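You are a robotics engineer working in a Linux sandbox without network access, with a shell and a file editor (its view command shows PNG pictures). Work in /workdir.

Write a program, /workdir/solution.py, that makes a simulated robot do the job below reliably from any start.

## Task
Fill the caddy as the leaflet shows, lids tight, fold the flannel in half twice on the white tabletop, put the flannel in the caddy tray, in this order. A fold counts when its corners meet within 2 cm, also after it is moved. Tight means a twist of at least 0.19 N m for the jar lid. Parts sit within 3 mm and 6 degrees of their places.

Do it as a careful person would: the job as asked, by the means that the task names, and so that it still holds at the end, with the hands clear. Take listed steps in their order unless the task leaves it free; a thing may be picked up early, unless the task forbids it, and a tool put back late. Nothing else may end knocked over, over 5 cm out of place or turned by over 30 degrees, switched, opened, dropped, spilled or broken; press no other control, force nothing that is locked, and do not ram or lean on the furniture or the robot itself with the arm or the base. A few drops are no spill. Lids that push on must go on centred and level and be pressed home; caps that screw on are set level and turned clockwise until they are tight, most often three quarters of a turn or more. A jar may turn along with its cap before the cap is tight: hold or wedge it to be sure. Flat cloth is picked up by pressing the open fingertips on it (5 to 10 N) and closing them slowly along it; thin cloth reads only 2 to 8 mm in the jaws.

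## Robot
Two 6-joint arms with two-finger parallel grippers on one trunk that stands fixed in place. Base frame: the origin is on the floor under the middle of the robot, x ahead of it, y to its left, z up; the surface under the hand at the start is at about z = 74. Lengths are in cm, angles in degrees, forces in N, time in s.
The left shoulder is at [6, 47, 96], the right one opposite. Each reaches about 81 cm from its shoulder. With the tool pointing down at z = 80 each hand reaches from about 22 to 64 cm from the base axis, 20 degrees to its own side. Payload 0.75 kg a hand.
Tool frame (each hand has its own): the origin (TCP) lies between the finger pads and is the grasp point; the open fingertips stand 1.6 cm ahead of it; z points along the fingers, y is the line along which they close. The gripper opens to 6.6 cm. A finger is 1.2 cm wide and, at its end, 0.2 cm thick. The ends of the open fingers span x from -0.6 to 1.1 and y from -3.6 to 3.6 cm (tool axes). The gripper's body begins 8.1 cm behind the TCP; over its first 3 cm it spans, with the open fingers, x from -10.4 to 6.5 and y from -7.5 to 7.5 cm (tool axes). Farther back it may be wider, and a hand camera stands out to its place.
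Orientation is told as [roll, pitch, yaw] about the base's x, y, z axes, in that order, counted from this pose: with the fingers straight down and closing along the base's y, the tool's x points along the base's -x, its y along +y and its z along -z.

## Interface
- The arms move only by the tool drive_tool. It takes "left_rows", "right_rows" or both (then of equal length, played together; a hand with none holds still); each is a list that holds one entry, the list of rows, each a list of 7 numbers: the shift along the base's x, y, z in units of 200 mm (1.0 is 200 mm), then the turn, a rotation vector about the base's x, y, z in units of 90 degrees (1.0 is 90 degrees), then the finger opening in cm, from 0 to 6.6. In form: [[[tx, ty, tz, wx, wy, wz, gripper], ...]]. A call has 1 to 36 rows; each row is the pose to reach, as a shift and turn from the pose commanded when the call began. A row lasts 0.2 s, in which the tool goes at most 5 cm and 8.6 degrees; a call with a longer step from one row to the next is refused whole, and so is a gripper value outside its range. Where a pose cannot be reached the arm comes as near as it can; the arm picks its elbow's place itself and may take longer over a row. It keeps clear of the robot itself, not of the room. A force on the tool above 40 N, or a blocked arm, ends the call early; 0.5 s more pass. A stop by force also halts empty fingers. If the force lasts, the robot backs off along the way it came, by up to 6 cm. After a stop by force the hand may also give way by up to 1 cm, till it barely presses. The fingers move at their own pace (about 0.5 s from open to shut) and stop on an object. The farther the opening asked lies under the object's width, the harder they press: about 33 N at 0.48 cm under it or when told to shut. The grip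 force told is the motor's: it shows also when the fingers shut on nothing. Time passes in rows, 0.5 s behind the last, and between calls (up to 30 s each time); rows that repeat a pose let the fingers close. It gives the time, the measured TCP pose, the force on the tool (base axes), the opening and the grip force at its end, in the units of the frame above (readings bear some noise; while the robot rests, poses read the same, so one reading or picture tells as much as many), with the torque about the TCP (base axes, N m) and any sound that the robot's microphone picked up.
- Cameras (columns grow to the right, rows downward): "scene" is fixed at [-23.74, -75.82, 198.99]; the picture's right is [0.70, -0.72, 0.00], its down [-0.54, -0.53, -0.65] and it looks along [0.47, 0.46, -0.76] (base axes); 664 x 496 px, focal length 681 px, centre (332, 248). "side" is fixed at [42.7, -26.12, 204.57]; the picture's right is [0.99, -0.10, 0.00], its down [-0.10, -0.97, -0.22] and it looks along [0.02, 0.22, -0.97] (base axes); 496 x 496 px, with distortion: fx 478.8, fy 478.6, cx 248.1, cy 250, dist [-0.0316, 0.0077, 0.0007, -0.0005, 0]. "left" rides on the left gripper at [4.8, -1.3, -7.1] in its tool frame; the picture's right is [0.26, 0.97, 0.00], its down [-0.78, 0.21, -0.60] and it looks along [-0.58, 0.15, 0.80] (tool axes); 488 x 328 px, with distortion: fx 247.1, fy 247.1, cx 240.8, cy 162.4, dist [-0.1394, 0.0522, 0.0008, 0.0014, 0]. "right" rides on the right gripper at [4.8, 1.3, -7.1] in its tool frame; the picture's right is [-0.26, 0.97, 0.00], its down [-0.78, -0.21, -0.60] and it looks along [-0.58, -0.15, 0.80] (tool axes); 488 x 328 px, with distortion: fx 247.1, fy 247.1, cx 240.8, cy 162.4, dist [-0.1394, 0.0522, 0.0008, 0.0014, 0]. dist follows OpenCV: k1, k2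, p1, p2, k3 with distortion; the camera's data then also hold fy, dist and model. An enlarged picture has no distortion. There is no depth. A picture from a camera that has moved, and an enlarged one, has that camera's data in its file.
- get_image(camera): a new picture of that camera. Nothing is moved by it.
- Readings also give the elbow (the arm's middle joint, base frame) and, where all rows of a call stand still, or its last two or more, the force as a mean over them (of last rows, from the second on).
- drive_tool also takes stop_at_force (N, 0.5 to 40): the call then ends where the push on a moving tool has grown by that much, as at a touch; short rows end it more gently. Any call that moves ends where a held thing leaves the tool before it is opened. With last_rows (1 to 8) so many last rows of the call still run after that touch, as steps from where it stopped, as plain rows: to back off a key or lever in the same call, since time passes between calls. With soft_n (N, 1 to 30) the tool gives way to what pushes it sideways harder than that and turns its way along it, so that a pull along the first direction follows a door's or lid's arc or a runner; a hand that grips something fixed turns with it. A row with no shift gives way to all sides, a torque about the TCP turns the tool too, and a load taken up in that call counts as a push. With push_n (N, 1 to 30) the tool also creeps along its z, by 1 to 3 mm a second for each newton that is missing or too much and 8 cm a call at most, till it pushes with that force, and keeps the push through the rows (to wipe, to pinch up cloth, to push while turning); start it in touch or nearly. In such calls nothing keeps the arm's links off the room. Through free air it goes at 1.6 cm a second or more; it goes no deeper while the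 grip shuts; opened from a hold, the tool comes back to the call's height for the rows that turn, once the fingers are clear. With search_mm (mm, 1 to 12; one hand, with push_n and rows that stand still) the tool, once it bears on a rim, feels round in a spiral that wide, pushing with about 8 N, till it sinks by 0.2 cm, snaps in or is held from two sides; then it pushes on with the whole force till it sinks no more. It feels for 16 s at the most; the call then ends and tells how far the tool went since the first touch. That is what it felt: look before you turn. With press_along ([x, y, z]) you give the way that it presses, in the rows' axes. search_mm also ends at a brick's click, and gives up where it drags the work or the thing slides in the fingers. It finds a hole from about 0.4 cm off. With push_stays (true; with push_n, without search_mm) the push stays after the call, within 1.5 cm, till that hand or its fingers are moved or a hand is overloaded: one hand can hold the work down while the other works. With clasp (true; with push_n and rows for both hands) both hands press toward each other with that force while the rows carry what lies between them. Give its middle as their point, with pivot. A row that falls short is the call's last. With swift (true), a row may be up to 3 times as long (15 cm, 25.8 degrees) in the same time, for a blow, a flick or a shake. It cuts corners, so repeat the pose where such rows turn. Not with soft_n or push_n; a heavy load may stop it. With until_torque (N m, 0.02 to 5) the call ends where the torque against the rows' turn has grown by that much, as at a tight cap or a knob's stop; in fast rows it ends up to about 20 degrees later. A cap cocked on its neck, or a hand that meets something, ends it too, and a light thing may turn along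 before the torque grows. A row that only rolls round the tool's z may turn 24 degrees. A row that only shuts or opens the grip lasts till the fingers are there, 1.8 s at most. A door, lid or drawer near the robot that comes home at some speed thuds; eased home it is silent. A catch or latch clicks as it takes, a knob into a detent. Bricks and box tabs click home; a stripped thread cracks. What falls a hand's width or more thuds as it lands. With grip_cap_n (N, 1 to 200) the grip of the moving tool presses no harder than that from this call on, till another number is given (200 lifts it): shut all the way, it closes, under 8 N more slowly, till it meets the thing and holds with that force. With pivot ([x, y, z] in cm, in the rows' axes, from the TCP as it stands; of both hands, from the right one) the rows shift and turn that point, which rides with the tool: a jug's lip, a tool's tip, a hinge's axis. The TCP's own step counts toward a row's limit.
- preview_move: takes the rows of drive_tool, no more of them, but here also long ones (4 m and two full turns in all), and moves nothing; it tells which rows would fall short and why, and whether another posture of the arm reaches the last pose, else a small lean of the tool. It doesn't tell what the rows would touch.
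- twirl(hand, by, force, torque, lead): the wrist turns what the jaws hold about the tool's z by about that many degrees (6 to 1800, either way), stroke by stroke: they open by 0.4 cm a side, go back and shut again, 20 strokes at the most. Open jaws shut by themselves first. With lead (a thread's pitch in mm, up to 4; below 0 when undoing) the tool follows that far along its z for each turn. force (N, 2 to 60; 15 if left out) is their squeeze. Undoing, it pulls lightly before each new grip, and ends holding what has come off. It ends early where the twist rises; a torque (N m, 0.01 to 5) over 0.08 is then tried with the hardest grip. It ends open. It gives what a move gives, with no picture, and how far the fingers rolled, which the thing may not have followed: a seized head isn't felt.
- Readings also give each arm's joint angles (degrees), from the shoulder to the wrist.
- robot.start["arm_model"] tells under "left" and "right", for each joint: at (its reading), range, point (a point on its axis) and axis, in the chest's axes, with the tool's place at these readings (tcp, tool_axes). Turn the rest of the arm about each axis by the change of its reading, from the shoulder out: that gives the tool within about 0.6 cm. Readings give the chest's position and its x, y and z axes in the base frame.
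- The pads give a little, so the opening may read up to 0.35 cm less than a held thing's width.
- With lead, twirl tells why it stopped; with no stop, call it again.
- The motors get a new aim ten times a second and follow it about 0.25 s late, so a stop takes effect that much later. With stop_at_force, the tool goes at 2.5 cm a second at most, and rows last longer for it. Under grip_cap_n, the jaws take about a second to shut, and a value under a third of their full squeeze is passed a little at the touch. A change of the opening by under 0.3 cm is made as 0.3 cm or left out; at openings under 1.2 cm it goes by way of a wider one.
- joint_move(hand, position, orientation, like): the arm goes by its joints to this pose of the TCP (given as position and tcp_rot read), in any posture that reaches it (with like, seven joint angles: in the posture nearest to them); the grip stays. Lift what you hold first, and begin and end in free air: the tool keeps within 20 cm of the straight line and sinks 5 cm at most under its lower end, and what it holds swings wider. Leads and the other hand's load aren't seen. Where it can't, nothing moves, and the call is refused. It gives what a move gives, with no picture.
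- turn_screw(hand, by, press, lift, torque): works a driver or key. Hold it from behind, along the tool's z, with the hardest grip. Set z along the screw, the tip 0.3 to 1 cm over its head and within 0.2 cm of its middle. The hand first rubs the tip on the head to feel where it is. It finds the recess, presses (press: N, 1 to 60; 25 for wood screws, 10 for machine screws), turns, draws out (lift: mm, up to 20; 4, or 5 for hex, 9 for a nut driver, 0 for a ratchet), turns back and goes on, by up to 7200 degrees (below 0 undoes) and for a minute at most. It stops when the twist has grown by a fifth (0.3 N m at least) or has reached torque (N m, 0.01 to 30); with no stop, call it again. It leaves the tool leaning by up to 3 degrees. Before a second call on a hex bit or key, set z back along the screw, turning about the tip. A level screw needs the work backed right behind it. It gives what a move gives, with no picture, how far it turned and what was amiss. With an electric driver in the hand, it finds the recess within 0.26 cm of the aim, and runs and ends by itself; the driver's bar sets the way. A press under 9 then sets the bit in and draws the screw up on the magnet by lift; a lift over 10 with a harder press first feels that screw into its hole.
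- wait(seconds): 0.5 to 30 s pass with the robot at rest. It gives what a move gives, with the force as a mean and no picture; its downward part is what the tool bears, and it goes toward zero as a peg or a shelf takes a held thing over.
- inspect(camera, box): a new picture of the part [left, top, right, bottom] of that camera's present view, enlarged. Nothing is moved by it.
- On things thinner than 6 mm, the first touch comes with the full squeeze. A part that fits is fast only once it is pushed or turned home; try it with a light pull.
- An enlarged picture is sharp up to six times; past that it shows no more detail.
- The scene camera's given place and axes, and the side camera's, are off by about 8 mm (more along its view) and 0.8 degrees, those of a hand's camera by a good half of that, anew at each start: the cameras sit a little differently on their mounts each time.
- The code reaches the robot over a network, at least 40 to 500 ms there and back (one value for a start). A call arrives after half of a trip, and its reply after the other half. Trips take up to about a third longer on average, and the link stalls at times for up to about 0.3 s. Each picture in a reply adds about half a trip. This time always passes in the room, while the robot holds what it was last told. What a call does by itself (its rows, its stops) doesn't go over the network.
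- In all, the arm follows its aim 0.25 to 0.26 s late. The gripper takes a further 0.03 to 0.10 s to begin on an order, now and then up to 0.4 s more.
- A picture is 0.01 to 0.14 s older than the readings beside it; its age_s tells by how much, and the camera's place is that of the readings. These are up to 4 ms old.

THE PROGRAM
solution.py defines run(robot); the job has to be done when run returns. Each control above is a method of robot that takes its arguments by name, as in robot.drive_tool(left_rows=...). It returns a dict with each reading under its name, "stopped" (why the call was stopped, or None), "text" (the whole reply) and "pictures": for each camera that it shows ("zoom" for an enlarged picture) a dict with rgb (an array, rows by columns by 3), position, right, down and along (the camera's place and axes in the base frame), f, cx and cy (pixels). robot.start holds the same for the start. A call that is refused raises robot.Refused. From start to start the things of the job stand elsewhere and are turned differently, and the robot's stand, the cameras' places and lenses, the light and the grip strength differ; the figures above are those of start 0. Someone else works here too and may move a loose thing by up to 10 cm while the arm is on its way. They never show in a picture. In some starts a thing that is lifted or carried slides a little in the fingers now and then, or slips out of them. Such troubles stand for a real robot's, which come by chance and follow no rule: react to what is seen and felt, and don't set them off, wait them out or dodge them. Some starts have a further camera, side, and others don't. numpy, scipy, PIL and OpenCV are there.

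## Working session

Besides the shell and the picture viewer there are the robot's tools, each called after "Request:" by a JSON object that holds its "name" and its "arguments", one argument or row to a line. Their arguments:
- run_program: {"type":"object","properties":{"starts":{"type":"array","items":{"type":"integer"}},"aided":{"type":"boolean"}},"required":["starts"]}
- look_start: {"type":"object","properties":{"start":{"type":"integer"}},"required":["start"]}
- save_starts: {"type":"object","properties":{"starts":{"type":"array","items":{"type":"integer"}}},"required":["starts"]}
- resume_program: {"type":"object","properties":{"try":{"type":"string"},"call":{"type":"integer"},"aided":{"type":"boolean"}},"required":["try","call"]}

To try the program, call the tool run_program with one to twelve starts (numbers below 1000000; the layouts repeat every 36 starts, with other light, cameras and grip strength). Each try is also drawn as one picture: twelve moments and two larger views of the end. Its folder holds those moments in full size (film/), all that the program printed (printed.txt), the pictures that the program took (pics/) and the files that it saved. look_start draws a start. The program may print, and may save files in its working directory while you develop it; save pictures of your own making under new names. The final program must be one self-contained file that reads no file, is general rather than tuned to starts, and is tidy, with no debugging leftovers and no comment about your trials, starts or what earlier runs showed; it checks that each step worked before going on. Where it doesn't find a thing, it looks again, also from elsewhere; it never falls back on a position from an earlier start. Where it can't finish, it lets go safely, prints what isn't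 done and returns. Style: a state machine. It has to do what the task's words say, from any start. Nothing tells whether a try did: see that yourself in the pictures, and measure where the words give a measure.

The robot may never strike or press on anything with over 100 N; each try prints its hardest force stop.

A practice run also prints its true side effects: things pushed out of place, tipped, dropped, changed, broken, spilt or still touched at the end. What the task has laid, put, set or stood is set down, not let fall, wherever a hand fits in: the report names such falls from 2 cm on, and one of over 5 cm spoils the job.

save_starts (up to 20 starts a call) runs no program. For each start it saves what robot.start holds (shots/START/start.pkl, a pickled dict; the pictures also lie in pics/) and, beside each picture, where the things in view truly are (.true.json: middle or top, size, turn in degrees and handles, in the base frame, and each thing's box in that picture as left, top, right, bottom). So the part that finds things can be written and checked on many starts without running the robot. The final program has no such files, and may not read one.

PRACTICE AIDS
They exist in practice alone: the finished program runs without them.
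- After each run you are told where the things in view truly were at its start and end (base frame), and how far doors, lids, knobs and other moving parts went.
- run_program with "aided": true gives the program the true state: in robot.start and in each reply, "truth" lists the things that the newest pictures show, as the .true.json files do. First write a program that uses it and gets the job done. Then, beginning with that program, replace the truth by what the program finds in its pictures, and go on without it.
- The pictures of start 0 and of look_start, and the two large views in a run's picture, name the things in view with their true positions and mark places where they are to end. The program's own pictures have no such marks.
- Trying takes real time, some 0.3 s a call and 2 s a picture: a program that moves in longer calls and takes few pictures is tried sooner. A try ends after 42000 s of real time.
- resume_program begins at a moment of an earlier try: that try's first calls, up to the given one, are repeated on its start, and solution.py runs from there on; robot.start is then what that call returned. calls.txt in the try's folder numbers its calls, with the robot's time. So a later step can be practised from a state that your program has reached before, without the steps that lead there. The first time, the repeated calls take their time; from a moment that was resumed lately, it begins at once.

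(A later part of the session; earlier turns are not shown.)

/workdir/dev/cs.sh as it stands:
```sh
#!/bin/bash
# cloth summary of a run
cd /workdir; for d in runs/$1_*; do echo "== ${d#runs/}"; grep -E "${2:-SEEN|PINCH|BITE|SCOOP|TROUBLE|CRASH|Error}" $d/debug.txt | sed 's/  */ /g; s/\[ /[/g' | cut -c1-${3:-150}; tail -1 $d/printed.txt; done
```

Request:
{"name": "run_program", "arguments": {
  "starts": [33,105,141,177,213,249,285,321,357,69],
  "aided": true
}}

```text
start 33: the program ran to its end; ended at 255 s after 110 calls; force stops 0; side effects: none; picture: runs/092_start33/film.png
truly, at the start (base frame, cm): caddy middle [46.9, -31.0, 75.5], turned 70.0 degrees; soaking jar middle [32.6, 28.0, 76.8], turned -9.0 degrees; ring sieve middle [32.9, 40.0, 76.3], turned 20.0 degrees; silver wash bottle middle [48.6, 54.4, 78.5], turned 135.0 degrees; eye loupe middle [44.2, 34.2, 76.2], turned -122.0 degrees; ring brush middle [26.3, 32.2, 78.5], turned -59.0 degrees; jar lid middle [54.0, 41.6, 74.7], turned 42.0 degrees; bottle cap middle [50.0, 23.3, 75.0], turned -127.0 degrees; flannel middle [47.0, 6.3, 74.2], its own corners [[30.8, 19.1, 74.1], [33.7, -9.3, 74.3], [63.2, -6.6, 74.1], [60.5, 21.9, 74.1]], 97% lying open; white tabletop top [56.2, 7.5, 74.0], turned -90.0 degrees; caddy tray top [42.6, -29.5, 74.8], turned 70.0 degrees
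truly, at the end (base frame, cm): caddy middle [46.9, -31.0, 75.5], turned 70.0 degrees; soaking jar middle [32.1, 32.7, 76.8], turned -13.0 degrees; ring sieve middle [32.9, 40.0, 76.3], turned 20.0 degrees; silver wash bottle middle [48.6, 54.4, 78.5], turned 135.0 degrees; eye loupe middle [44.2, 34.2, 76.2], turned -122.0 degrees; ring brush middle [26.3, 32.2, 78.5], turned -59.0 degrees; jar lid middle [54.0, 41.6, 74.7], turned 42.0 degrees; bottle cap middle [50.0, 23.3, 75.0], turned -127.0 degrees; flannel middle [43.1, -29.6, 75.2], its own corners [[40.6, -20.2, 75.0], [39.7, -20.0, 75.1], [39.5, -20.2, 75.3], [40.3, -20.7, 74.9]], 27% lying open; white tabletop top [56.2, 7.5, 74.0], turned -90.0 degrees; caddy tray top [42.6, -29.5, 74.8], turned 70.0 degrees
done

start 105: the program ran to its end; ended at 351 s after 222 calls; force stops 0; side effects: none; picture: runs/092_start105/film.png
truly, at the start (base frame, cm): caddy middle [46.9, -31.1, 75.5], turned 70.0 degrees; soaking jar middle [32.6, 27.9, 76.8], turned -9.0 degrees; ring sieve middle [32.9, 40.0, 76.3], turned 20.0 degrees; silver wash bottle middle [48.6, 54.3, 78.5], turned 135.0 degrees; eye loupe middle [44.2, 34.2, 76.2], turned -122.0 degrees; ring brush middle [26.3, 32.2, 78.5], turned -59.0 degrees; jar lid middle [54.0, 41.6, 74.7], turned 42.0 degrees; bottle cap middle [50.0, 23.3, 75.0], turned -127.0 degrees; flannel middle [47.0, 6.3, 74.2], its own corners [[30.8, 19.1, 74.1], [33.6, -9.3, 74.3], [63.2, -6.6, 74.1], [60.5, 21.9, 74.1]], 97% lying open; white tabletop top [56.2, 7.5, 74.0], turned -90.0 degrees; caddy tray top [42.6, -29.5, 74.8], turned 70.0 degrees
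truly, at the end (base frame, cm): caddy middle [46.9, -31.1, 75.5], turned 70.0 degrees; soaking jar middle [30.6, 28.8, 76.8], turned -11.0 degrees; ring sieve middle [32.9, 40.0, 76.3], turned 20.0 degrees; silver wash bottle middle [48.6, 54.3, 78.5], turned 135.0 degrees; eye loupe middle [44.2, 34.2, 76.2], turned -122.0 degrees; ring brush middle [26.3, 32.2, 78.5], turned -59.0 degrees; jar lid middle [54.0, 41.6, 74.7], turned 42.0 degrees; bottle cap middle [50.0, 23.3, 75.0], turned -127.0 degrees; flannel middle [44.2, -24.2, 76.6], its own corners [[43.6, -25.0, 74.9], [49.5, -17.8, 74.3], [40.7, -17.4, 77.3], [39.9, -17.4, 77.1]], 26% lying open; white tabletop top [56.2, 7.5, 74.0], turned -90.0 degrees; caddy tray top [42.6, -29.5, 74.8], turned 70.0 degrees; leaflet middle [77.1, -5.0, 87.3], turned -91.0 degrees
view_flannel: the flannel's outline is not in sight
view_flannel: the flannel's outline is not in sight
view_flannel: the flannel's outline is not in sight
view_flannel: the flannel's outline is not in sight
not done:

start 141: the program ran to its end; ended at 305 s after 138 calls; force stops 0; side effects: none; picture: runs/092_start141/film.png
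truly, at the start (base frame, cm): caddy middle [46.9, -31.1, 75.5], turned 70.0 degrees; soaking jar middle [32.6, 27.9, 76.8], turned -9.0 degrees; ring sieve middle [32.9, 40.0, 76.3], turned 20.0 degrees; silver wash bottle middle [48.6, 54.3, 78.5], turned 135.0 degrees; eye loupe middle [44.2, 34.2, 76.2], turned -122.0 degrees; ring brush middle [26.3, 32.2, 78.5], turned -59.0 degrees; jar lid middle [54.0, 41.6, 74.7], turned 42.0 degrees; bottle cap middle [50.0, 23.3, 75.0], turned -127.0 degrees; flannel middle [47.0, 6.3, 74.2], its own corners [[30.8, 19.1, 74.1], [33.6, -9.3, 74.3], [63.2, -6.6, 74.1], [60.5, 21.9, 74.1]], 97% lying open; white tabletop top [56.2, 7.5, 74.0], turned -90.0 degrees; caddy tray top [42.6, -29.5, 74.8], turned 70.0 degrees
truly, at the end (base frame, cm): caddy middle [46.9, -31.1, 75.5], turned 70.0 degrees; soaking jar middle [32.3, 32.9, 76.8], turned -11.0 degrees; ring sieve middle [32.9, 40.0, 76.3], turned 20.0 degrees; silver wash bottle middle [48.6, 54.3, 78.5], turned 135.0 degrees; eye loupe middle [44.2, 34.2, 76.2], turned -122.0 degrees; ring brush middle [26.3, 32.2, 78.5], turned -59.0 degrees; jar lid middle [54.0, 41.6, 74.7], turned 42.0 degrees; bottle cap middle [50.0, 23.3, 75.0], turned -127.0 degrees; flannel middle [43.6, -26.6, 75.7], its own corners [[39.9, -17.6, 77.6], [39.6, -17.5, 77.9], [39.4, -17.9, 77.7], [42.6, -19.1, 77.3]], 25% lying open; white tabletop top [56.2, 7.5, 74.0], turned -90.0 degrees; caddy tray top [42.6, -29.5, 74.8], turned 70.0 degrees; leaflet middle [77.1, -5.0, 87.3], turned -91.0 degrees
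view_flannel: the flannel does not lie as it was laid
stow: there is no room to drag the flannel
stow: there is no room to drag the flannel
stow: there is no room to drag the flannel
not done:

start 177: the program ran to its end; ended at 395 s after 250 calls; force stops 0; side effects: none; picture: runs/092_start177/film.png
truly, at the start (base frame, cm): caddy middle [46.9, -31.1, 75.5], turned 70.0 degrees; soaking jar middle [32.6, 27.9, 76.8], turned -9.0 degrees; ring sieve middle [32.9, 40.0, 76.3], turned 20.0 degrees; silver wash bottle middle [48.6, 54.3, 78.5], turned 135.0 degrees; eye loupe middle [44.2, 34.2, 76.2], turned -122.0 degrees; ring brush middle [26.3, 32.2, 78.5], turned -59.0 degrees; jar lid middle [54.0, 41.6, 74.7], turned 42.0 degrees; bottle cap middle [50.0, 23.3, 75.0], turned -127.0 degrees; flannel middle [47.0, 6.3, 74.2], its own corners [[30.8, 19.1, 74.1], [33.6, -9.3, 74.3], [63.2, -6.6, 74.1], [60.5, 21.9, 74.1]], 97% lying open; white tabletop top [56.2, 7.5, 74.0], turned -90.0 degrees; caddy tray top [42.6, -29.5, 74.8], turned 70.0 degrees
truly, at the end (base frame, cm): caddy middle [46.9, -31.1, 75.5], turned 70.0 degrees; soaking jar middle [31.9, 32.3, 76.8], turned -13.0 degrees; ring sieve middle [32.9, 40.0, 76.3], turned 20.0 degrees; silver wash bottle middle [48.6, 54.3, 78.5], turned 135.0 degrees; eye loupe middle [44.2, 34.2, 76.2], turned -122.0 degrees; ring brush middle [26.3, 32.2, 78.5], turned -59.0 degrees; jar lid middle [54.0, 41.6, 74.7], turned 42.0 degrees; bottle cap middle [50.0, 23.3, 75.0], turned -127.0 degrees; flannel middle [45.5, -24.0, 76.5], its own corners [[55.3, -21.5, 74.1], [53.9, -14.2, 74.3], [38.8, -18.1, 75.9], [40.3, -18.9, 74.9]], 29% lying open; white tabletop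 top [56.2, 7.5, 74.0], turned -90.0 degrees; caddy tray top [42.6, -29.5, 74.8], turned 70.0 degrees; leaflet middle [77.1, -5.0, 87.3], turned -91.0 degrees
view_flannel: the flannel's outline is not in sight
view_flannel: the flannel's outline is not in sight
view_flannel: the flannel's outline is not in sight
view_flannel: the flannel's outline is not in sight
not done:

start 213: the program ran to its end; ended at 323 s after 164 calls; force stops 0; side effects: none; picture: runs/092_start213/film.png
truly, at the start (base frame, cm): caddy middle [46.9, -31.0, 75.5], turned 70.0 degrees; soaking jar middle [32.6, 28.0, 76.8], turned -9.0 degrees; ring sieve middle [32.9, 40.0, 76.3], turned 20.0 degrees; silver wash bottle middle [48.6, 54.4, 78.5], turned 135.0 degrees; eye loupe middle [44.2, 34.2, 76.2], turned -122.0 degrees; ring brush middle [26.3, 32.2, 78.5], turned -59.0 degrees; jar lid middle [54.0, 41.6, 74.7], turned 42.0 degrees; bottle cap middle [50.0, 23.3, 75.0], turned -127.0 degrees; flannel middle [47.0, 6.3, 74.2], its own corners [[30.8, 19.1, 74.1], [33.7, -9.3, 74.3], [63.2, -6.6, 74.1], [60.5, 21.9, 74.1]], 97% lying open; white tabletop top [56.2, 7.5, 74.0], turned -90.0 degrees; caddy tray top [42.6, -29.5, 74.8], turned 70.0 degrees
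truly, at the end (base frame, cm): caddy middle [46.9, -31.0, 75.5], turned 70.0 degrees; soaking jar middle [32.5, 28.1, 76.8], turned -10.0 degrees; ring sieve middle [32.9, 40.0, 76.3], turned 20.0 degrees; silver wash bottle middle [48.6, 54.4, 78.5], turned 135.0 degrees; eye loupe middle [44.2, 34.2, 76.2], turned -122.0 degrees; ring brush middle [26.3, 32.2, 78.5], turned -59.0 degrees; jar lid middle [54.0, 41.6, 74.7], turned 42.0 degrees; bottle cap middle [50.0, 23.3, 75.0], turned -127.0 degrees; flannel middle [43.2, -29.2, 75.2], its own corners [[37.4, -21.1, 75.2], [41.6, -20.4, 76.3], [39.7, -20.0, 75.5], [37.1, -21.3, 75.0]], 29% lying open; white tabletop top [56.2, 7.5, 74.0], turned -90.0 degrees; caddy tray top [42.6, -29.5, 74.8], turned 70.0 degrees
view_flannel: the flannel does not lie as it was laid
stow: there is no room to drag the flannel
stow: there is no room to drag the flannel
stow: there is no room to drag the flannel
not done:

start 249: the program ran to its end; ended at 284 s after 149 calls; force stops 0; side effects: none; picture: runs/092_start249/film.png
truly, at the start (base frame, cm): caddy middle [46.9, -31.0, 75.5], turned 70.0 degrees; soaking jar middle [32.6, 28.0, 76.8], turned -9.0 degrees; ring sieve middle [32.9, 40.0, 76.3], turned 20.0 degrees; silver wash bottle middle [48.6, 54.4, 78.5], turned 135.0 degrees; eye loupe middle [44.2, 34.2, 76.2], turned -122.0 degrees; ring brush middle [26.3, 32.2, 78.5], turned -59.0 degrees; jar lid middle [54.0, 41.6, 74.7], turned 42.0 degrees; bottle cap middle [50.0, 23.3, 75.0], turned -127.0 degrees; flannel middle [47.0, 6.3, 74.2], its own corners [[30.8, 19.1, 74.1], [33.7, -9.3, 74.3], [63.2, -6.6, 74.1], [60.5, 21.9, 74.1]], 97% lying open; white tabletop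 top [56.2, 7.5, 74.0], turned -90.0 degrees; caddy tray top [42.6, -29.5, 74.8], turned 70.0 degrees
truly, at the end (base frame, cm): caddy middle [46.9, -31.0, 75.5], turned 70.0 degrees; soaking jar middle [31.9, 32.2, 76.8], turned -11.0 degrees; ring sieve middle [32.9, 40.0, 76.3], turned 20.0 degrees; silver wash bottle middle [48.6, 54.4, 78.5], turned 135.0 degrees; eye loupe middle [44.2, 34.2, 76.2], turned -122.0 degrees; ring brush middle [26.3, 32.2, 78.5], turned -59.0 degrees; jar lid middle [54.0, 41.6, 74.7], turned 42.0 degrees; bottle cap middle [50.0, 23.3, 75.0], turned -127.0 degrees; flannel middle [43.2, -26.8, 75.3], its own corners [[39.8, -18.3, 77.2], [39.0, -18.0, 77.4], [38.8, -18.0, 77.5], [39.5, -18.4, 75.6]], 26% lying open; white tabletop top [56.2, 7.5, 74.0], turned -90.0 degrees; caddy tray top [42.6, -29.5, 74.8], turned 70.0 degrees
view_flannel: the flannel does not lie as it was laid
stow: there is no room to drag the flannel
stow: there is no room to drag the flannel
stow: there is no room to drag the flannel
not done:

start 285: the program ran to its end; ended at 280 s after 153 calls; force stops 0; side effects: none; picture: runs/092_start285/film.png
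truly, at the start (base frame, cm): caddy middle [46.9, -31.1, 75.5], turned 70.0 degrees; soaking jar middle [32.6, 27.9, 76.8], turned -9.0 degrees; ring sieve middle [32.9, 40.0, 76.3], turned 20.0 degrees; silver wash bottle middle [48.6, 54.3, 78.5], turned 135.0 degrees; eye loupe middle [44.2, 34.2, 76.2], turned -122.0 degrees; ring brush middle [26.3, 32.2, 78.5], turned -59.0 degrees; jar lid middle [54.0, 41.6, 74.7], turned 42.0 degrees; bottle cap middle [50.0, 23.3, 75.0], turned -127.0 degrees; flannel middle [47.0, 6.3, 74.2], its own corners [[30.8, 19.1, 74.1], [33.6, -9.3, 74.3], [63.2, -6.6, 74.1], [60.5, 21.9, 74.1]], 97% lying open; white tabletop top [56.2, 7.5, 74.0], turned -90.0 degrees; caddy tray top [42.6, -29.5, 74.8], turned 70.0 degrees
truly, at the end (base frame, cm): caddy middle [46.9, -31.1, 75.5], turned 70.0 degrees; soaking jar middle [31.9, 30.7, 76.8], turned -29.0 degrees; ring sieve middle [32.9, 40.0, 76.3], turned 20.0 degrees; silver wash bottle middle [48.6, 54.3, 78.5], turned 135.0 degrees; eye loupe middle [44.2, 34.2, 76.2], turned -122.0 degrees; ring brush middle [26.3, 32.2, 78.5], turned -59.0 degrees; jar lid middle [54.0, 41.6, 74.7], turned 42.0 degrees; bottle cap middle [50.0, 23.3, 75.0], turned -127.0 degrees; flannel middle [43.8, -28.2, 75.3], its own corners [[39.9, -19.8, 75.0], [41.5, -21.2, 77.7], [38.6, -19.3, 74.9], [39.6, -19.9, 74.9]], 28% lying open; white tabletop top [56.2, 7.5, 74.0], turned -90.0 degrees; caddy tray top [42.6, -29.5, 74.8], turned 70.0 degrees
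view_flannel: the flannel does not lie as it was laid
stow: there is no room to drag the flannel
stow: there is no room to drag the flannel
stow: there is no room to drag the flannel
not done:

start 321: the program ran to its end; ended at 252 s after 118 calls; force stops 0; side effects: none; picture: runs/092_start321/film.png
truly, at the start (base frame, cm): caddy middle [46.9, -31.0, 75.5], turned 70.0 degrees; soaking jar middle [32.6, 28.0, 76.8], turned -9.0 degrees; ring sieve middle [32.9, 40.0, 76.3], turned 20.0 degrees; silver wash bottle middle [48.6, 54.4, 78.5], turned 135.0 degrees; eye loupe middle [44.2, 34.2, 76.2], turned -122.0 degrees; ring brush middle [26.3, 32.2, 78.5], turned -59.0 degrees; jar lid middle [54.0, 41.6, 74.7], turned 42.0 degrees; bottle cap middle [50.0, 23.3, 75.0], turned -127.0 degrees; flannel middle [47.0, 6.3, 74.2], its own corners [[30.8, 19.1, 74.1], [33.7, -9.3, 74.3], [63.2, -6.6, 74.1], [60.5, 21.9, 74.1]], 97% lying open; white tabletop top [56.2, 7.5, 74.0], turned -90.0 degrees; caddy tray top [42.6, -29.5, 74.8], turned 70.0 degrees
truly, at the end (base frame, cm): caddy middle [46.9, -31.0, 75.5], turned 70.0 degrees; soaking jar middle [31.5, 32.2, 76.8], turned -11.0 degrees; ring sieve middle [32.9, 40.0, 76.3], turned 20.0 degrees; silver wash bottle middle [48.6, 54.4, 78.5], turned 135.0 degrees; eye loupe middle [44.2, 34.2, 76.2], turned -122.0 degrees; ring brush middle [26.3, 32.2, 78.5], turned -59.0 degrees; jar lid middle [54.0, 41.6, 74.7], turned 42.0 degrees; bottle cap middle [50.0, 23.3, 75.0], turned -127.0 degrees; flannel middle [42.8, -29.1, 75.2], its own corners [[39.4, -20.0, 75.0], [38.6, -19.8, 75.0], [38.4, -20.0, 75.2], [38.9, -20.2, 74.9]], 27% lying open; white tabletop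 top [56.2, 7.5, 74.0], turned -90.0 degrees; caddy tray top [42.6, -29.5, 74.8], turned 70.0 degrees
done

start 357: the program ran to its end; ended at 272 s after 132 calls; force stops 0; side effects: none; picture: runs/092_start357/film.png
truly, at the start (base frame, cm): caddy middle [46.9, -31.1, 75.5], turned 70.0 degrees; soaking jar middle [32.6, 27.9, 76.8], turned -9.0 degrees; ring sieve middle [32.9, 40.0, 76.3], turned 20.0 degrees; silver wash bottle middle [48.6, 54.3, 78.5], turned 135.0 degrees; eye loupe middle [44.2, 34.2, 76.2], turned -122.0 degrees; ring brush middle [26.3, 32.2, 78.5], turned -59.0 degrees; jar lid middle [54.0, 41.6, 74.7], turned 42.0 degrees; bottle cap middle [50.0, 23.3, 75.0], turned -127.0 degrees; flannel middle [47.0, 6.3, 74.2], its own corners [[30.8, 19.1, 74.1], [33.6, -9.3, 74.3], [63.2, -6.6, 74.1], [60.5, 21.9, 74.1]], 97% lying open; white tabletop top [56.2, 7.5, 74.0], turned -90.0 degrees; caddy tray top [42.6, -29.5, 74.8], turned 70.0 degrees; leaflet middle [77.1, -5.0, 87.3], turned -91.0 degrees
truly, at the end (base frame, cm): caddy middle [46.9, -31.1, 75.5], turned 70.0 degrees; soaking jar middle [31.9, 31.9, 76.8], turned -15.0 degrees; ring sieve middle [32.9, 40.0, 76.3], turned 20.0 degrees; silver wash bottle middle [48.6, 54.3, 78.5], turned 135.0 degrees; eye loupe middle [44.2, 34.2, 76.2], turned -122.0 degrees; ring brush middle [26.3, 32.2, 78.5], turned -59.0 degrees; jar lid middle [54.0, 41.6, 74.7], turned 42.0 degrees; bottle cap middle [50.0, 23.3, 75.0], turned -127.0 degrees; flannel middle [43.0, -28.8, 75.1], its own corners [[39.2, -19.6, 75.0], [38.9, -19.5, 75.2], [38.5, -19.9, 75.3], [39.1, -19.9, 74.9]], 27% lying open; white tabletop top [56.2, 7.5, 74.0], turned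 -90.0 degrees; caddy tray top [42.6, -29.5, 74.8], turned 70.0 degrees
done

start 69: the program ran to its end; ended at 398 s after 219 calls; force stops 0; side effects: none; picture: runs/092_start69/film.png
truly, at the start (base frame, cm): caddy middle [46.9, -31.1, 75.5], turned 70.0 degrees; soaking jar middle [32.6, 27.9, 76.8], turned -9.0 degrees; ring sieve middle [32.9, 40.0, 76.3], turned 20.0 degrees; silver wash bottle middle [48.6, 54.3, 78.5], turned 135.0 degrees; eye loupe middle [44.2, 34.2, 76.2], turned -122.0 degrees; ring brush middle [26.3, 32.2, 78.5], turned -59.0 degrees; jar lid middle [54.0, 41.6, 74.7], turned 42.0 degrees; bottle cap middle [50.0, 23.3, 75.0], turned -127.0 degrees; flannel middle [47.0, 6.3, 74.2], its own corners [[30.8, 19.1, 74.1], [33.6, -9.3, 74.3], [63.2, -6.6, 74.1], [60.5, 21.9, 74.1]], 97% lying open; white tabletop top [56.2, 7.5, 74.0], turned -90.0 degrees; caddy tray top [42.6, -29.5, 74.8], turned 70.0 degrees
truly, at the end (base frame, cm): caddy middle [46.9, -31.1, 75.5], turned 70.0 degrees; soaking jar middle [32.6, 27.9, 76.8], turned -9.0 degrees; ring sieve middle [32.9, 40.0, 76.3], turned 20.0 degrees; silver wash bottle middle [48.6, 54.3, 78.5], turned 135.0 degrees; eye loupe middle [44.2, 34.2, 76.2], turned -122.0 degrees; ring brush middle [26.3, 32.2, 78.5], turned -59.0 degrees; jar lid middle [54.0, 41.6, 74.7], turned 42.0 degrees; bottle cap middle [50.0, 23.3, 75.0], turned -127.0 degrees; flannel middle [40.2, 3.7, 74.8], its own corners [[53.4, 1.4, 74.1], [26.6, 0.5, 74.1], [27.2, 0.1, 74.2], [53.6, 1.5, 74.3]], 39% lying open; white tabletop top [56.2, 7.5, 74.0], turned -90.0 degrees; caddy tray top [42.6, -29.5, 74.8], turned 70.0 degrees
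fold_twice: the fingers do not hold a sharp crease of both layers
fold_twice: the right hand does not get the flannel's middle line
view_flannel: the flannel's outline is not in sight
view_flannel: the flannel's outline is not in sight
not done:
```

```bash
cd /workdir && dev/cs.sh 092 'F2|TROUBLE|CRASH|spread' 330 | sed 's/SEEN [0-9]* 2 \[[^]]*\]/S/'
```

```text
== 092_start105
F2 d 0.20 | land 0.17 len 30.7 | L 0.34 u 0.8 0.9 -0.9 -0.9 | T 0.34 u 3.8 4.0 -3.8 -3.9 | b 0.42 u 5.9 5.9 -6.3 -6.1 | hang z 0.4 -0.6 0.4 -0.2 y -0.4 1.3 -0.8 -0.2 | END 4.15 x -0.8 1.2 -0.3 -0.2 y -0.9 2.7 -1.1 -0.7
S [14.8 15.2 15.1 15.4] [0.9 0.9 0.8 0.9] true spread 4.15 [-2.3 -3.4 -1.7 -3.3 -1.8 -3.7]
S [15.1 15.7 14.9 14.9] [1. 0.9 0.8 0.9] true spread 4.28 [-2.4 -3.5 -1.7 -3.2 -1.7 -3.5]
S [15.1 17. 14.9 19.7] [0.6 0.2 0.1 0.8] true spread 10.01 [-3. 8.3 -8.9 2.7 -3.3 9. ]
S [14.7 18.3 14.8 18.4] [0.7 0.3 0.6 0.9] true spread 10.01 [-3.3 8.2 -9. 2.4 -3.6 8.9]
S [19.6 18.6 14.6 17. ] [0.5 0.3 0.5 0.9] true spread 10.01 [-1.9 8.6 -8.5 3.8 -2.1 9.4]
S [14.6 18.2 14.9 18.5] [0.7 0.3 0.6 0.9] true spread 10.01 [-3.3 8.2 -9. 2.4 -3.6 8.9]
TROUBLE 135 view_flannel the flannel's outline is not in sight [(array([33.98, 38.53, 102.76]), 6.61), (array([45.3 , -25.67, 103.87]), 6.02)]
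S [15.1 17. 14.8 19.9] [0.7 0.2 0.1 0.8] true spread 10.01 [-3. 8.3 -8.9 2.7 -3.3 9. ]
S [14.8 18.2 14.7 18.4] [0.7 0.3 0.6 0.9] true spread 10.01 [-3.2 8.2 -9. 2.4 -3.6 8.9]
S [19.6 18.5 14.6 17. ] [0.5 0.3 0.5 0.9] true spread 10.01 [-1.9 8.6 -8.5 3.8 -2.1 9.4]
S [14.8 18.2 14.7 18.4] [0.7 0.3 0.6 0.9] true spread 10.01 [-3.2 8.2 -9. 2.5 -3.5 8.9]
TROUBLE 163 view_flannel the flannel's outline is not in sight [(array([34.11, 38.54, 102.82]), 6.61), (array([45.19, -25.58, 103.85]), 6.02)]
S [15. 17. 14.7 19.7] [0.7 0.2 0.1 0.8] true spread 10.01 [-3. 8.3 -8.9 2.7 -3.3 9. ]
S [14.9 18.1 14.6 18.5] [0.7 0.3 0.6 0.9] true spread 10.01 [-3.2 8.2 -9. 2.5 -3.5 8.9]
S [17.4 18.1 15.3 17.3] [0.6 0.3 0.4 0.9] true spread 10.01 [-2.6 8.4 -8.8 3.1 -2.9 9.2]
S [14.8 18.2 14.7 18.4] [0.7 0.3 0.6 0.9] true spread 10.01 [-3.2 8.2 -9. 2.5 -3.5 8.9]
TROUBLE 191 view_flannel the flannel's outline is not in sight [(array([33.95, 38.5 , 102.51]), 6.61), (array([44.99, -25.59, 103.86]), 6.02)]
S [15.1 17.1 14.6 19.9] [0.6 0.2 0.1 0.8] true spread 10.01 [-3. 8.3 -8.9 2.7 -3.3 9. ]
S [15. 18.2 14.7 18.4] [0.7 0.3 0.6 0.9] true spread 10.01 [-3.2 8.2 -9. 2.5 -3.5 8.9]
S [18.5 17.9 15. 17.5] [0.6 0.2 0.4 0.9] true spread 10.01 [-2.3 8.5 -8.7 3.4 -2.5 9.3]
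S [14.9 18.2 14.7 18.4] [0.7 0.3 0.6 0.9] true spread 10.01 [-3.2 8.2 -9. 2.5 -3.5 8.9]
TROUBLE 219 view_flannel the flannel's outline is not in sight [(array([33.97, 38.51, 102.75]), 6.61), (array([45.22, -25.59, 103.79]), 6.02)]
not done: 
== 092_start141
F2 d 0.20 | land 0.08 len 30.9 | L 0.35 u 0.5 0.7 -0.8 -0.9 | T 0.33 u 3.1 3.3 -3.2 -3.4 | b 0.33 u 4.5 4.7 -4.6 -4.7 | hang z 0.1 -0.4 0.4 -0.1 y -0.1 0.5 -0.5 -0.1 | END 1.26 x -0.8 0.2 0.2 0.4 y 0.0 0.6 -0.5 -0.1
S [14.9 14.9 15.6 15.1] [1. 1. 1. 1.] true spread 1.26 [-1.1 -0.5 0.1 -0.7 -0.1 -1.1]
S [15. 14.9 15.7 15.1] [1. 1. 1. 0.9] true spread 1.26 [-1.1 -0.5 -0.1 -0.7 -0.2 -1. ]
S [14.7 15.3 14.7 15.5] [1. 0.8 0.6 1. ] true spread 3.45 [-0.4 0. 0. -0.3 -0.2 -3.4]
TROUBLE 116 view_flannel the flannel does not lie as it was laid [(array([29.49, 42.35, 101.73]), 6.56), (array([36.43, -29.48, 102.19]), 6.03)]
S [15.1 15.7 15.1 15.6] [1. 0.8 1. 1. ] true spread 3.45 [-0.4 0. 0. -0.3 -0.2 -3.4]
TROUBLE 121 stow there is no room to drag the flannel [(array([29.49, 42.35, 101.74]), 6.56), (array([37.68, -26.32, 102.36]), 6.03)]
S [14.8 15.8 14.9 15.2] [1. 1. 1. 1.] true spread 3.45 [-0.4 0. 0. -0.3 -0.2 -3.4]
TROUBLE 128 stow there is no room to drag the flannel [(array([29.48, 42.35, 101.74]), 6.56), (array([44.72, -26.67, 102.42]), 6.03)]
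S [14.7 15.8 14.9 15.2] [1. 1. 1. 1.] true spread 3.45 [-0.4 0. 0. -0.3 -0.2 -3.4]
TROUBLE 135 stow there is no room to drag the flannel [(array([29.48, 42.36, 101.75]), 6.56), (array([44.43, -26.54, 102.27]), 6.03)]
not done: 
== 092_start177
F2 d 0.30 | land -0.06 len 30.8 | L 0.34 u 0.7 0.9 -1.0 -0.9 | T 0.34 u 2.9 3.1 -4.0 -3.9 | b 0.53 u 4.4 4.6 -6.1 -5.7 | b 0.34 u 4.9 5.0 -6.2 -5.8 | hang z 0.3 -2.5 1.2 0.8 y -0.5 2.2 -0.8 -1.0 | END 5.19 x -1.0 2.2 -0.7 -0.6 y -0.6 3.0 -1.2 -1.1
S [14.5 16.9 15.7 14.8] [0.9 0.9 0.7 0.9] true spread 5.19 [-3.2 -3.7 -2.7 -4.2 -2.8 -4.3]
S [15. 16.7 15.4 14.5] [1. 0.9 0.7 0.9] true spread 5.16 [-3. -3.8 -2.6 -4.3 -2.7 -4.4]
S [13.7 17.7 16.4 18.2] [0.8 0.5 0.1 0.9] true spread 16.94 [-8.9 12.8 -6.3 -3.9 -9.2 11.1]
S [16.2 19. 16. 20.6] [0.7 0.6 0.2 0.8] true spread 16.94 [-7.8 13.5 -6.7 -3.3 -8.2 11.9]
S [22. 17.1 20.8 13.4] [0.3 0.6 0.9 0.4] true spread 16.94 [-1.6 15.5 -7.4 -0.3 -2.6 14.1]
S [16.4 19.3 15.8 20.4] [0.7 0.5 0.2 0.8] true spread 16.94 [-7.6 13.6 -6.7 -3.2 -8. 11.9]
TROUBLE 163 view_flannel the flannel's outline is not in sight [(array([32.97, 38.12, 103.2 ]), 6.59), (array([45.71, -25.05, 102.62]), 5.98)]
S [14.9 17.3 16.1 18.3] [0.8 0.3 0.1 0.9] true spread 16.94 [-8.4 13.1 -6.5 -3.6 -8.7 11.5]
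S [16.3 19.2 15.9 20.4] [0.7 0.5 0.2 0.8] true spread 16.94 [-7.7 13.6 -6.7 -3.3 -8.1 11.9]
S [21.9 17.2 20.7 13.4] [0.3 0.6 0.9 0.4] true spread 16.94 [-1.6 15.5 -7.4 -0.3 -2.6 14.1]
S [16.4 19.6 15.8 20. ] [0.7 0.5 0.2 0.8] true spread 16.94 [-7.6 13.6 -6.7 -3.2 -8. 12. ]
TROUBLE 191 view_flannel the flannel's outline is not in sight [(array([33.3 , 38.17, 103.22]), 6.59), (array([45.75, -25.19, 102.72]), 5.98)]
S [13.9 17.8 16.3 18.6] [0.8 0.5 0.1 0.9] true spread 16.94 [-8.8 12.9 -6.4 -3.8 -9.1 11.2]
S [16.4 19.3 16. 20.1] [0.7 0.4 0.3 0.8] true spread 16.94 [-7.7 13.6 -6.7 -3.3 -8.1 11.9]
S [22. 17.2 20.6 13.4] [0.3 0.6 0.9 0.4] true spread 16.94 [-1.6 15.5 -7.4 -0.3 -2.6 14.2]
S [16.3 19.3 15.9 20.4] [0.7 0.5 0.2 0.8] true spread 16.94 [-7.7 13.6 -6.7 -3.3 -8.1 11.9]
TROUBLE 219 view_flannel the flannel's outline is not in sight [(array([33.18, 38.19, 103.19]), 6.59), (array([45.7 , -25.13, 102.8 ]), 5.98)]
S [14.7 17.8 16.1 18.8] [0.8 0.4 0.1 0.8] true spread 16.94 [-8.5 13.1 -6.5 -3.6 -8.8 11.4]
S [16.5 19.2 15.9 20.2] [0.7 0.5 0.3 0.8] true spread 16.94 [-7.6 13.6 -6.7 -3.2 -8. 12. ]
S [21.9 17.3 20.7 13.3] [0.3 0.6 0.8 0.3] true spread 16.94 [-1.8 15.5 -7.4 -0.4 -2.8 14.1]
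S [16.5 19.5 15.8 20.2] [0.7 0.4 0.2 0.8] true spread 16.94 [-7.6 13.6 -6.7 -3.2 -8. 12. ]
TROUBLE 247 view_flannel the flannel's outline is not in sight [(array([33.05, 38.21, 103.2 ]), 6.59), (array([45.64, -25.13, 102.84]), 5.98)]
not done: 
== 092_start213
F2 d 0.25 | land 0.16 len 30.5 | L 0.34 u 1.1 0.7 -0.6 -0.6 | T 0.31 u 2.6 2.5 -2.9 -2.9 | b 0.84 u 2.8 2.8 -3.9 -3.9 | b 0.34 u 2.8 2.9 -4.6 -4.7 | hang z -0.7 -1.6 1.8 0.4 y 0.7 3.1 -2.2 -1.5 | END 5.94 x 0.3 0.6 -0.7 -0.3 y 0.4 3.5 -2.3 -1.6
S [14.7 18.2 18.1 14.2] [1. 0.8 0.7 1. ] true spread 5.94 [-0.8 -3. -1.7 -4.9 -2.2 -5.5]
S [14.9 18.1 18. 14.3] [1. 0.8 0.7 1. ] true spread 5.98 [-0.8 -2.9 -1.6 -4.9 -2.3 -5.5]
S [15.1 14.9 18. 17.7] [1. 1. 0.8 0.8] true spread 4.77 [-0.3 1.9 -2.1 3.7 -2.4 3.9]
TROUBLE 140 view_flannel the flannel does not lie as it was laid [(array([29.53, 42.01, 101.98]), 6.55), (array([34.94, -29.57, 103.92]), 6.0)]
S [15.1 15.4 18. 17.9] [1. 1. 0.8 0.8] true spread 4.77 [-0.3 1.9 -2.1 3.7 -2.4 3.9]
TROUBLE 147 stow there is no room to drag the flannel [(array([29.53, 42.02, 101.99]), 6.55), (array([42.65, -28.77, 103.97]), 6.0)]
S [15.1 15.4 17.9 17.9] [1. 1. 0.8 0.8] true spread 4.77 [-0.3 1.9 -2.1 3.7 -2.4 3.9]
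TROUBLE 154 stow there is no room to drag the flannel [(array([29.53, 42.02, 102. ]), 6.55), (array([43.05, -28.89, 104.1 ]), 6.0)]
S [15.1 15.4 17.9 17.9] [1. 1. 0.8 0.8] true spread 4.77 [-0.3 1.9 -2.1 3.7 -2.4 3.9]
TROUBLE 161 stow there is no room to drag the flannel [(array([29.52, 42.02, 102. ]), 6.55), (array([42.84, -28.99, 103.88]), 6.0)]
not done: 
== 092_start249
F2 d 0.25 | land -0.08 len 30.7 | L 0.36 u 0.3 0.5 -0.9 -1.0 | T 0.35 u 3.4 3.6 -4.2 -4.3 | b 0.33 u 5.7 6.1 -6.0 -6.0 | hang z 0.2 -0.3 0.2 -0.0 y -0.2 0.4 -0.1 -0.0 | END 1.07 x -0.6 0.2 0.2 0.2 y -0.3 0.4 -0.2 0.0
S [15. 14.8 15.1 15.2] [1. 1. 1. 1.] true spread 1.07 [-0.8 -0.6 -0. -0.4 -0. -0.6]
S [15.1 14.8 15.2 15.1] [1. 1. 1. 1.] true spread 0.99 [-0.7 -0.6 0.1 -0.4 0.2 -0.6]
S [14.7 14.8 15.4 15. ] [1. 1. 0.9 1. ] true spread 2.06 [-0.1 0.2 0. -0.9 -0.2 -0.6]
TROUBLE 129 view_flannel the flannel does not lie as it was laid [(array([29.93, 42.23, 101.86]), 6.6), (array([35.94, -28.92, 102.36]), 6.0)]
S [15. 15.1 15.8 15.3] [1. 1. 1. 1.] true spread 2.06 [-0.1 0.2 0. -0.9 -0.2 -0.6]
TROUBLE 134 stow there is no room to drag the flannel [(array([29.93, 42.24, 101.87]), 6.6), (array([36.73, -26.16, 102.69]), 6.0)]
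S [14.7 15.2 15.6 15. ] [1. 1. 1. 1.] true spread 2.06 [-0.1 0.2 0. -0.9 -0.2 -0.6]
TROUBLE 141 stow there is no room to drag the flannel [(array([29.93, 42.24, 101.88]), 6.6), (array([43.64, -26.4 , 102.44]), 6.0)]
S [15. 15.1 15.7 15.3] [1. 1. 1. 1.] true spread 2.06 [-0.1 0.2 0. -0.9 -0.2 -0.6]
TROUBLE 146 stow there is no room to drag the flannel [(array([29.93, 42.24, 101.88]), 6.6), (array([37.06, -26.14, 102.53]), 6.0)]
not done: 
== 092_start285
F2 d 0.25 | land 0.27 len 30.8 | L 0.36 u 0.6 0.7 -0.7 -0.8 | T 0.36 u 3.7 3.8 -3.5 -3.6 | b 0.36 u 6.0 5.1 -6.2 -6.2 | hang z 0.8 -2.0 0.7 0.5 y -0.6 2.4 -1.0 -0.9 | END 5.91 x -0.8 -0.4 0.5 0.6 y -1.8 4.1 -1.2 -1.0
S [14.5 14.6 15.8 15. ] [0.9 0.9 0.6 0.9] true spread 5.91 [-0.6 -5.9 0.8 -5.1 0.7 -5.3]
S [14.4 15.1 15.6 14.6] [1. 1. 0.7 1. ] true spread 5.80 [-0.5 -5.8 0.9 -5.1 0.8 -5.2]
S [14.6 15.8 15.9 17.2] [1. 0.9 0.6 0.9] true spread 4.46 [0.9 3.4 0.8 2. 0.6 2.2]
TROUBLE 133 view_flannel the flannel does not lie as it was laid [(array([29.73, 42.13, 101.83]), 6.58), (array([34.65, -29.75, 103.78]), 5.99)]
S [15. 16.7 16.3 16.3] [1. 0.9 0.6 0.9] true spread 4.46 [0.9 3.4 0.8 2. 0.6 2.2]
TROUBLE 138 stow there is no room to drag the flannel [(array([29.73, 42.13, 101.83]), 6.58), (array([36.28, -27.87, 103.7 ]), 5.99)]
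S [14.2 16.5 16.2 16.6] [1. 1. 0.8 0.9] true spread 4.46 [0.8 3.4 0.8 2. 0.6 2.2]
TROUBLE 145 stow there is no room to drag the flannel [(array([29.72, 42.13, 101.83]), 6.58), (array([43.07, -28.1 , 103.53]), 5.99)]
S [15. 16.7 16.2 16.3] [1. 0.9 0.6 0.9] true spread 4.46 [0.9 3.4 0.8 2. 0.6 2.2]
TROUBLE 150 stow there is no room to drag the flannel [(array([29.72, 42.13, 101.83]), 6.58), (array([36.31, -27.91, 103.71]), 5.99)]
not done: 
== 092_start321
F2 d 0.15 | land 0.34 len 30.1 | L 0.38 u 0.4 0.4 -0.6 -0.7 | T 0.38 u 3.3 3.4 -3.5 -3.6 | b 0.32 u 4.8 5.0 -4.5 -4.6 | hang z 0.4 -0.2 0.1 -0.4 y -0.6 0.1 0.0 0.3 | END 1.73 x -0.9 -0.1 0.4 0.5 y -0.6 0.1 0.2 0.4
S [14.8 14.9 15.3 15.1] [1. 1. 0.9 0.9] true spread 1.73 [-0.9 -0.6 0.6 0.2 0.5 0.1]
S [15. 14.9 15.4 15. ] [1. 1. 1. 1.] true spread 1.76 [-0.9 -0.5 0.7 0.2 0.5 0.1]
S [14.6 14.9 15.1 15. ] [1. 1. 1. 1.] true spread 1.02 [-0.3 0.1 0.1 -0.8 -0.3 -0.4]
done
== 092_start33
F2 d 0.30 | land -0.01 len 30.6 | L 0.43 u 0.1 0.2 -1.0 -1.0 | T 0.43 u 2.4 2.6 -3.3 -3.3 | b 0.32 u 4.1 4.4 -4.9 -4.8 | hang z 0.3 -0.3 0.2 -0.2 y -0.3 0.1 0.0 0.2 | END 1.57 x -1.0 0.2 0.4 0.5 y -0.3 0.2 -0.1 0.1
S [14.8 15. 15.1 15. ] [1. 1. 1. 1.] true spread 1.57 [-1.2 -0.4 0.3 -0.1 0.2 -0.3]
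S [15. 15. 15.1 15. ] [1. 1. 1. 1.] true spread 1.66 [-1.2 -0.4 0.4 -0.1 0.3 -0.3]
S [14.5 14.8 15.2 15.1] [1. 1. 1. 1.] true spread 1.14 [-0.3 0.1 0.2 -0.9 -0.4 -0.8]
done
== 092_start357
F2 d 0.25 | land 0.22 len 30.7 | L 0.38 u 0.5 0.6 -0.7 -0.7 | T 0.38 u 3.4 3.5 -3.7 -3.8 | b 0.40 u 5.8 6.3 -5.2 -5.2 | hang z 0.5 -0.2 0.1 -0.3 y -0.5 0.3 -0.2 0.3 | END 1.50 x -1.0 0.2 0.3 0.4 y -0.3 0.3 -0.2 0.2
S [15. 14.9 15.1 15.2] [1. 1. 1. 1.] true spread 1.50 [-1.2 -0.6 0.2 -0.1 0.1 -0.5]
S [15.1 14.9 15.2 15.1] [1. 1. 1. 1.] true spread 1.45 [-1.2 -0.6 0.2 -0.1 0.2 -0.4]
S [14.5 14.9 15.1 15.1] [1. 1. 1. 1.] true spread 0.82 [-0.5 0.2 0. -0.3 -0.3 -0.3]
done
== 092_start69
F2 d 0.25 | land -0.64 len 30.5 | L 0.87 u 0.7 0.6 -0.1 0.0
TROUBLE 84 fold_twice the fingers do not hold a sharp crease of both layers [(array([38.78, 8.41, 75.57]), 0.87), (array([39.65, -2.29, 88.37]), 6.55)]
F2 d 0.15 | land -0.53 len 29.8 | L 0.38 u 0.8 0.6 0.3 0.3 | T 0.36 u 3.9 3.5 -1.6 -1.6 | b 0.91 u 5.3 4.6 -2.3 -2.1 | b 0.84 u 5.2 4.6 -2.3 -2.1
TROUBLE 140 fold_twice the right hand does not get the flannel's middle line [(array([40.22, 6.15, 84.53]), 0.36), (array([39.64, -5.12, 82.01]), 6.59)]
TROUBLE 186 view_flannel the flannel's outline is not in sight [(array([37.54, 9.28, 101.96]), 1.5), (array([27.94, -50.01, 102.17]), 1.44)]
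TROUBLE 216 view_flannel the flannel's outline is not in sight [(array([37.47, 9.21, 102.12]), 1.5), (array([27.92, -50.11, 101.98]), 1.44)]
not done: 
```

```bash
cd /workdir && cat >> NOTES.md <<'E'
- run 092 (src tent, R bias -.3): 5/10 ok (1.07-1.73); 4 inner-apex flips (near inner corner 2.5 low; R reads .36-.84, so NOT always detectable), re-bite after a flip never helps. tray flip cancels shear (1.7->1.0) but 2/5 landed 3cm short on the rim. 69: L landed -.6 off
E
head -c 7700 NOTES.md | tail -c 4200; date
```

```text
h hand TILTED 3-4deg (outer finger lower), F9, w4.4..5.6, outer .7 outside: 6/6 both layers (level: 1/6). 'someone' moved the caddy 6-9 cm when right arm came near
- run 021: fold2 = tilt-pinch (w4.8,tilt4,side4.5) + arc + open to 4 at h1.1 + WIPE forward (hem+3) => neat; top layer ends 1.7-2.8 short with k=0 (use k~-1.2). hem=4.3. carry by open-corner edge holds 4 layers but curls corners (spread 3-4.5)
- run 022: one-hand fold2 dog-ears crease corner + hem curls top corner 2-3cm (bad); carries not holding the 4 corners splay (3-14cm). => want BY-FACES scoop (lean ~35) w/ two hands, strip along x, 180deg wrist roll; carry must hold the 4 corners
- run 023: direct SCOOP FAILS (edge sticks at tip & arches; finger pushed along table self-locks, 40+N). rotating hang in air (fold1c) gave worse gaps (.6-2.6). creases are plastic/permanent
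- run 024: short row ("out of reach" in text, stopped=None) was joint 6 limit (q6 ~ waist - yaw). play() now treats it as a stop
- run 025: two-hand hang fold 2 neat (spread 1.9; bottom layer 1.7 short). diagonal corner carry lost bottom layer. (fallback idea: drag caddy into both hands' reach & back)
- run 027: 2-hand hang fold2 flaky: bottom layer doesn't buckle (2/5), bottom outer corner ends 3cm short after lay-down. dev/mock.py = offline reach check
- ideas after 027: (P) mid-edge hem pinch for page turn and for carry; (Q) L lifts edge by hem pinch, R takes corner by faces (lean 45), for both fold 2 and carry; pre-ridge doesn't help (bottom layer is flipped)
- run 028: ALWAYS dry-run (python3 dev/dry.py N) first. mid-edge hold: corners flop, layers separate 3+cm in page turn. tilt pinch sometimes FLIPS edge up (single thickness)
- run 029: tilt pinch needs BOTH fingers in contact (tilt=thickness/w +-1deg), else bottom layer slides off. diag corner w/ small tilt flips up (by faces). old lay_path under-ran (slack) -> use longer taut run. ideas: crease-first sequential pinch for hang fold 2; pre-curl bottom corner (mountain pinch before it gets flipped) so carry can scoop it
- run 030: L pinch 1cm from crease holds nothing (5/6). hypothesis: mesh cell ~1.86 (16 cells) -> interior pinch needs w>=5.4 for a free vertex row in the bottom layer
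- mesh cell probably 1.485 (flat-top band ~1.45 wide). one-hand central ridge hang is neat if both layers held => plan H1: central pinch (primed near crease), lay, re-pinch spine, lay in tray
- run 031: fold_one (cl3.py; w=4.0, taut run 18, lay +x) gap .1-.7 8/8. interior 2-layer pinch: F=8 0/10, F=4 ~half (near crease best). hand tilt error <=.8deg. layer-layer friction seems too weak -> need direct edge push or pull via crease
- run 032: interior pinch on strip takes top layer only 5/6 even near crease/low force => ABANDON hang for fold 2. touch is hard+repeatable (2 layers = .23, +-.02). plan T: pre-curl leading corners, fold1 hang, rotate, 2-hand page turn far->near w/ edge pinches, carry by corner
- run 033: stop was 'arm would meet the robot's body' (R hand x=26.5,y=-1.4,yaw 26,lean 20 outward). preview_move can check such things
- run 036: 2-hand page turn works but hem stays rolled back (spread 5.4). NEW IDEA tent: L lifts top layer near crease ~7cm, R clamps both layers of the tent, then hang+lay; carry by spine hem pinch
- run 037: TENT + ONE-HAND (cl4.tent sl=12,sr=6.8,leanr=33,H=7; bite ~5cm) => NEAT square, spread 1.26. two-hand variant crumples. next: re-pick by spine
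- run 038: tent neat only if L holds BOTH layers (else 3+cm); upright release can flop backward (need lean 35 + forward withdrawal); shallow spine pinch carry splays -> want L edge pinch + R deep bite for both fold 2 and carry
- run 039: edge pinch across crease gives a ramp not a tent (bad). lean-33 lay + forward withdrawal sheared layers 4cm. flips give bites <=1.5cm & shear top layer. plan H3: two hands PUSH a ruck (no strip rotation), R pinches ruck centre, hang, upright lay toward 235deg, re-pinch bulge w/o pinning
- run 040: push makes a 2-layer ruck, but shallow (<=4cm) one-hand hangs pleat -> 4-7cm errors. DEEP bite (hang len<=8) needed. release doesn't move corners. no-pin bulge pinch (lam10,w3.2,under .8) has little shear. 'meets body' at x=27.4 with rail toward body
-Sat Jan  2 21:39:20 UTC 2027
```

```bash
cd /workdir && dev/cs.sh 089 'F2' 420 | grep F2 | sed 's/| seen[^|]*//; s/| slope[^|]*//' | cut -c1-330; dev/cs.sh 090 'F2' 520 | grep F2 | sed 's/| seen[^|]*//; s/| slope[^|]*//' | cut -c1-330; cat dev/exp69.py | head -8; dev/cs.sh 092 'SCOOP|TRAY' | grep -v 'done'| tr '\n' ' '
```

```text
F2 lam58 d 0.25 | L 0.34/6.58 u[0.7 0.9 -0.5 -0.5] at 0.2 | T 0.34/6.58 u[4.3 4.4 -3.7 -3.7] | b 0.34/0.36 u[6.5 6.7 -6.1 -5.8] | hang 0.34/0.36 z[0.5 -0.5 0.4 -0.5] y[-0.5 0.4 -0.3 0.3] | END 1.63 x[0.5 0.0 -0.4 -0.1] y[-0.2 0.2 -0.1 0.1]
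F2 lam58 d 0.10 | L 0.33/6.60 u[1.0 0.8 -0.5 -0.6] at 0.5 | T 0.33/6.60 u[5.1 4.8 -4.4 -4.7] | b 0.33/0.44 u[6.7 6.2 -8.0 -8.3] | hang 0.33/0.44 z[-0.6 -1.8 1.3 1.0 ] y[0.7 0.9 -0.9 -0.7] | END 3.88 x[0.7 0.1 -0.4 -0.3] y[-0.1 0.4 -0.2 -0.2]
F2 lam45 d 0.15 | L 0.27/6.57 u[0.7 0.7 0.1 0.1] at 0.5 | T 0.27/6.57 u[4.1 4.0 -3.9 -3.6] | b 0.27/0.36 u[4.8 4.7 -6.6 -6.2] | hang 0.27/0.36 z[-1.1 -2.0 2.1 0.9] y[1.2 -0.2 -0.8 -0.1] | END 4.61 x[-2.3 1.2 0.6 0.5] y[1.3 0.1 -0.8 -0.5]
F2 lam45 d 0.15 | L 0.36/6.60 u[1.0 1.0 -0.6 -0.6] at 0.3 | T 0.36/6.60 u[4.5 4.5 -3.8 -3.8] | b 0.36/0.36 u[6.5 6.5 -6.5 -6.4] | hang 0.36/0.36 z[0.6 -0.2 0.1 -0.5] y[-0.6 0.2 0.1 0.5] | END 1.80 x[-0.8 -0.2 0.9 0.1] y[-0.5 0.2 -0.2 0.4]
F2 lam45 d 0.10 | L 0.40/6.56 u[0.5 0.6 -0.6 -0.8] at 0.1 | T 0.40/6.56 u[4.2 4.2 -4.4 -4.5] | b 0.40/0.36 u[5.2 5.2 -6.3 -6.0 ] | hang 0.40/0.36 z[0.5 -0.8 0.8 -0.7] y[-0.6 0.7 -0.3 0.4] | END 3.43 x[-1.8 -0.3 1.4 0.7] y[-0.4 0.7 -0.7 0.3]
F2 lam58 d 0.10 | L 0.35/6.59 u[0.7 0.8 -0.3 -0.4] at 0.4 | T 0.35/6.59 u[4.4 4.4 -3.4 -3.5] | b 0.35/0.38 u[5.2 5.1 -5.2 -5.0 ] | hang 0.35/0.38 z[1.1 -1.0 0.6 -0.7] y[-1.1 1.0 -0.4 0.5] | END 3.26 x[0.3 0.8 -1.5 0.6] y[0.5 0.2 -1.0 0.2]
def tent(self,strip,k):
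    rig,(L,R)=self.rig,self.rig.arms; H=7.5; lr=40; tilt=0; lam=(45,58)[k%2]
    K=[(4.8,7.6,6.6),(4.8,7.6,4.2),(4.4,6.1,.9),(7.7,3.6,.9),(7.5,3.1,0)]; N=(3,10,14,3)
    across,edge,hold=start_fold(self,strip,'lam%d'%lam,3.0,7); foot=edge+((L.tip-edge)@across)*across; p=at_height(L.tip,TABLE_Z); ll=28-tilt
    self.rise(hold,.5); rig.move(L,fingertips_at(edge_rotation(across,ll,True),p+H*UP),pace=.8); self.spy('T',False)
    def at(d,z): return fingertips_at(edge_rotation(-across,lr,True),foot+d*across+z*UP)
    goal=at(*K[0][:2]); rig.move(R,goal@frame(None,-6*UP),pace=1.5); jpg('c1',self.eyes.look('right',L.tip,7)); rig.move(R,goal,pace=.7)
    S=np.vstack([np.linspace(a,b,n+1)[1:] for a,b,n in zip(K,K[1:],N)]+[[K[-1]]*3]); rig.play({R:R.commands([R.joints_for(at(d,z)) for d,z,w in S])},{R:S[:,2]})
== 092_start105 SCOOP -0.21 0.2 TRAY [-1. 0.] (1, 10, 0) TRAY [-1. -0.] (1, 10, 0) == 092_start141 SCOOP -0.16 0.37 TRAY [-1. -0.] (1, 10, 0) TRAY [-1. 0.] (1, 10, 0) == 092_start177 SCOOP -0.18 0.21 TRAY [-1. 0.] (1, 10, 0) TRAY [-1. -0.] (1, 10, 0) == 092_start213 SCOOP -0.23 0.29 TRAY [-1. -0.] (1, 10, 0) TRAY [-1. -0.] (1, 10, 0) == 092_start249 SCOOP -0.17 0.63 TRAY [-1. 0.] (1, 10, 0) TRAY [-1. 0.] (1, 10, 0) == 092_start285 SCOOP -0.17 0.29 TRAY [-1. 0.] (1, 10, 0) TRAY [-1. -0.] (1, 10, 0) == 092_start321 SCOOP -0.27 0.35 TRAY [-1. 0.] (1, 10, 0) TRAY [-1. -0.] (1, 10, 0) == 092_start33 SCOOP -0.17 0.29 TRAY [-1. 0.] (1, 10, 0) TRAY [-1. 0.] (1, 10, 0) == 092_start357 SCOOP -0.12 0.31 TRAY [-1. -0.] (1, 10, 0) TRAY [-1. 0.] (1, 10, 0) == 092_start69 
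```

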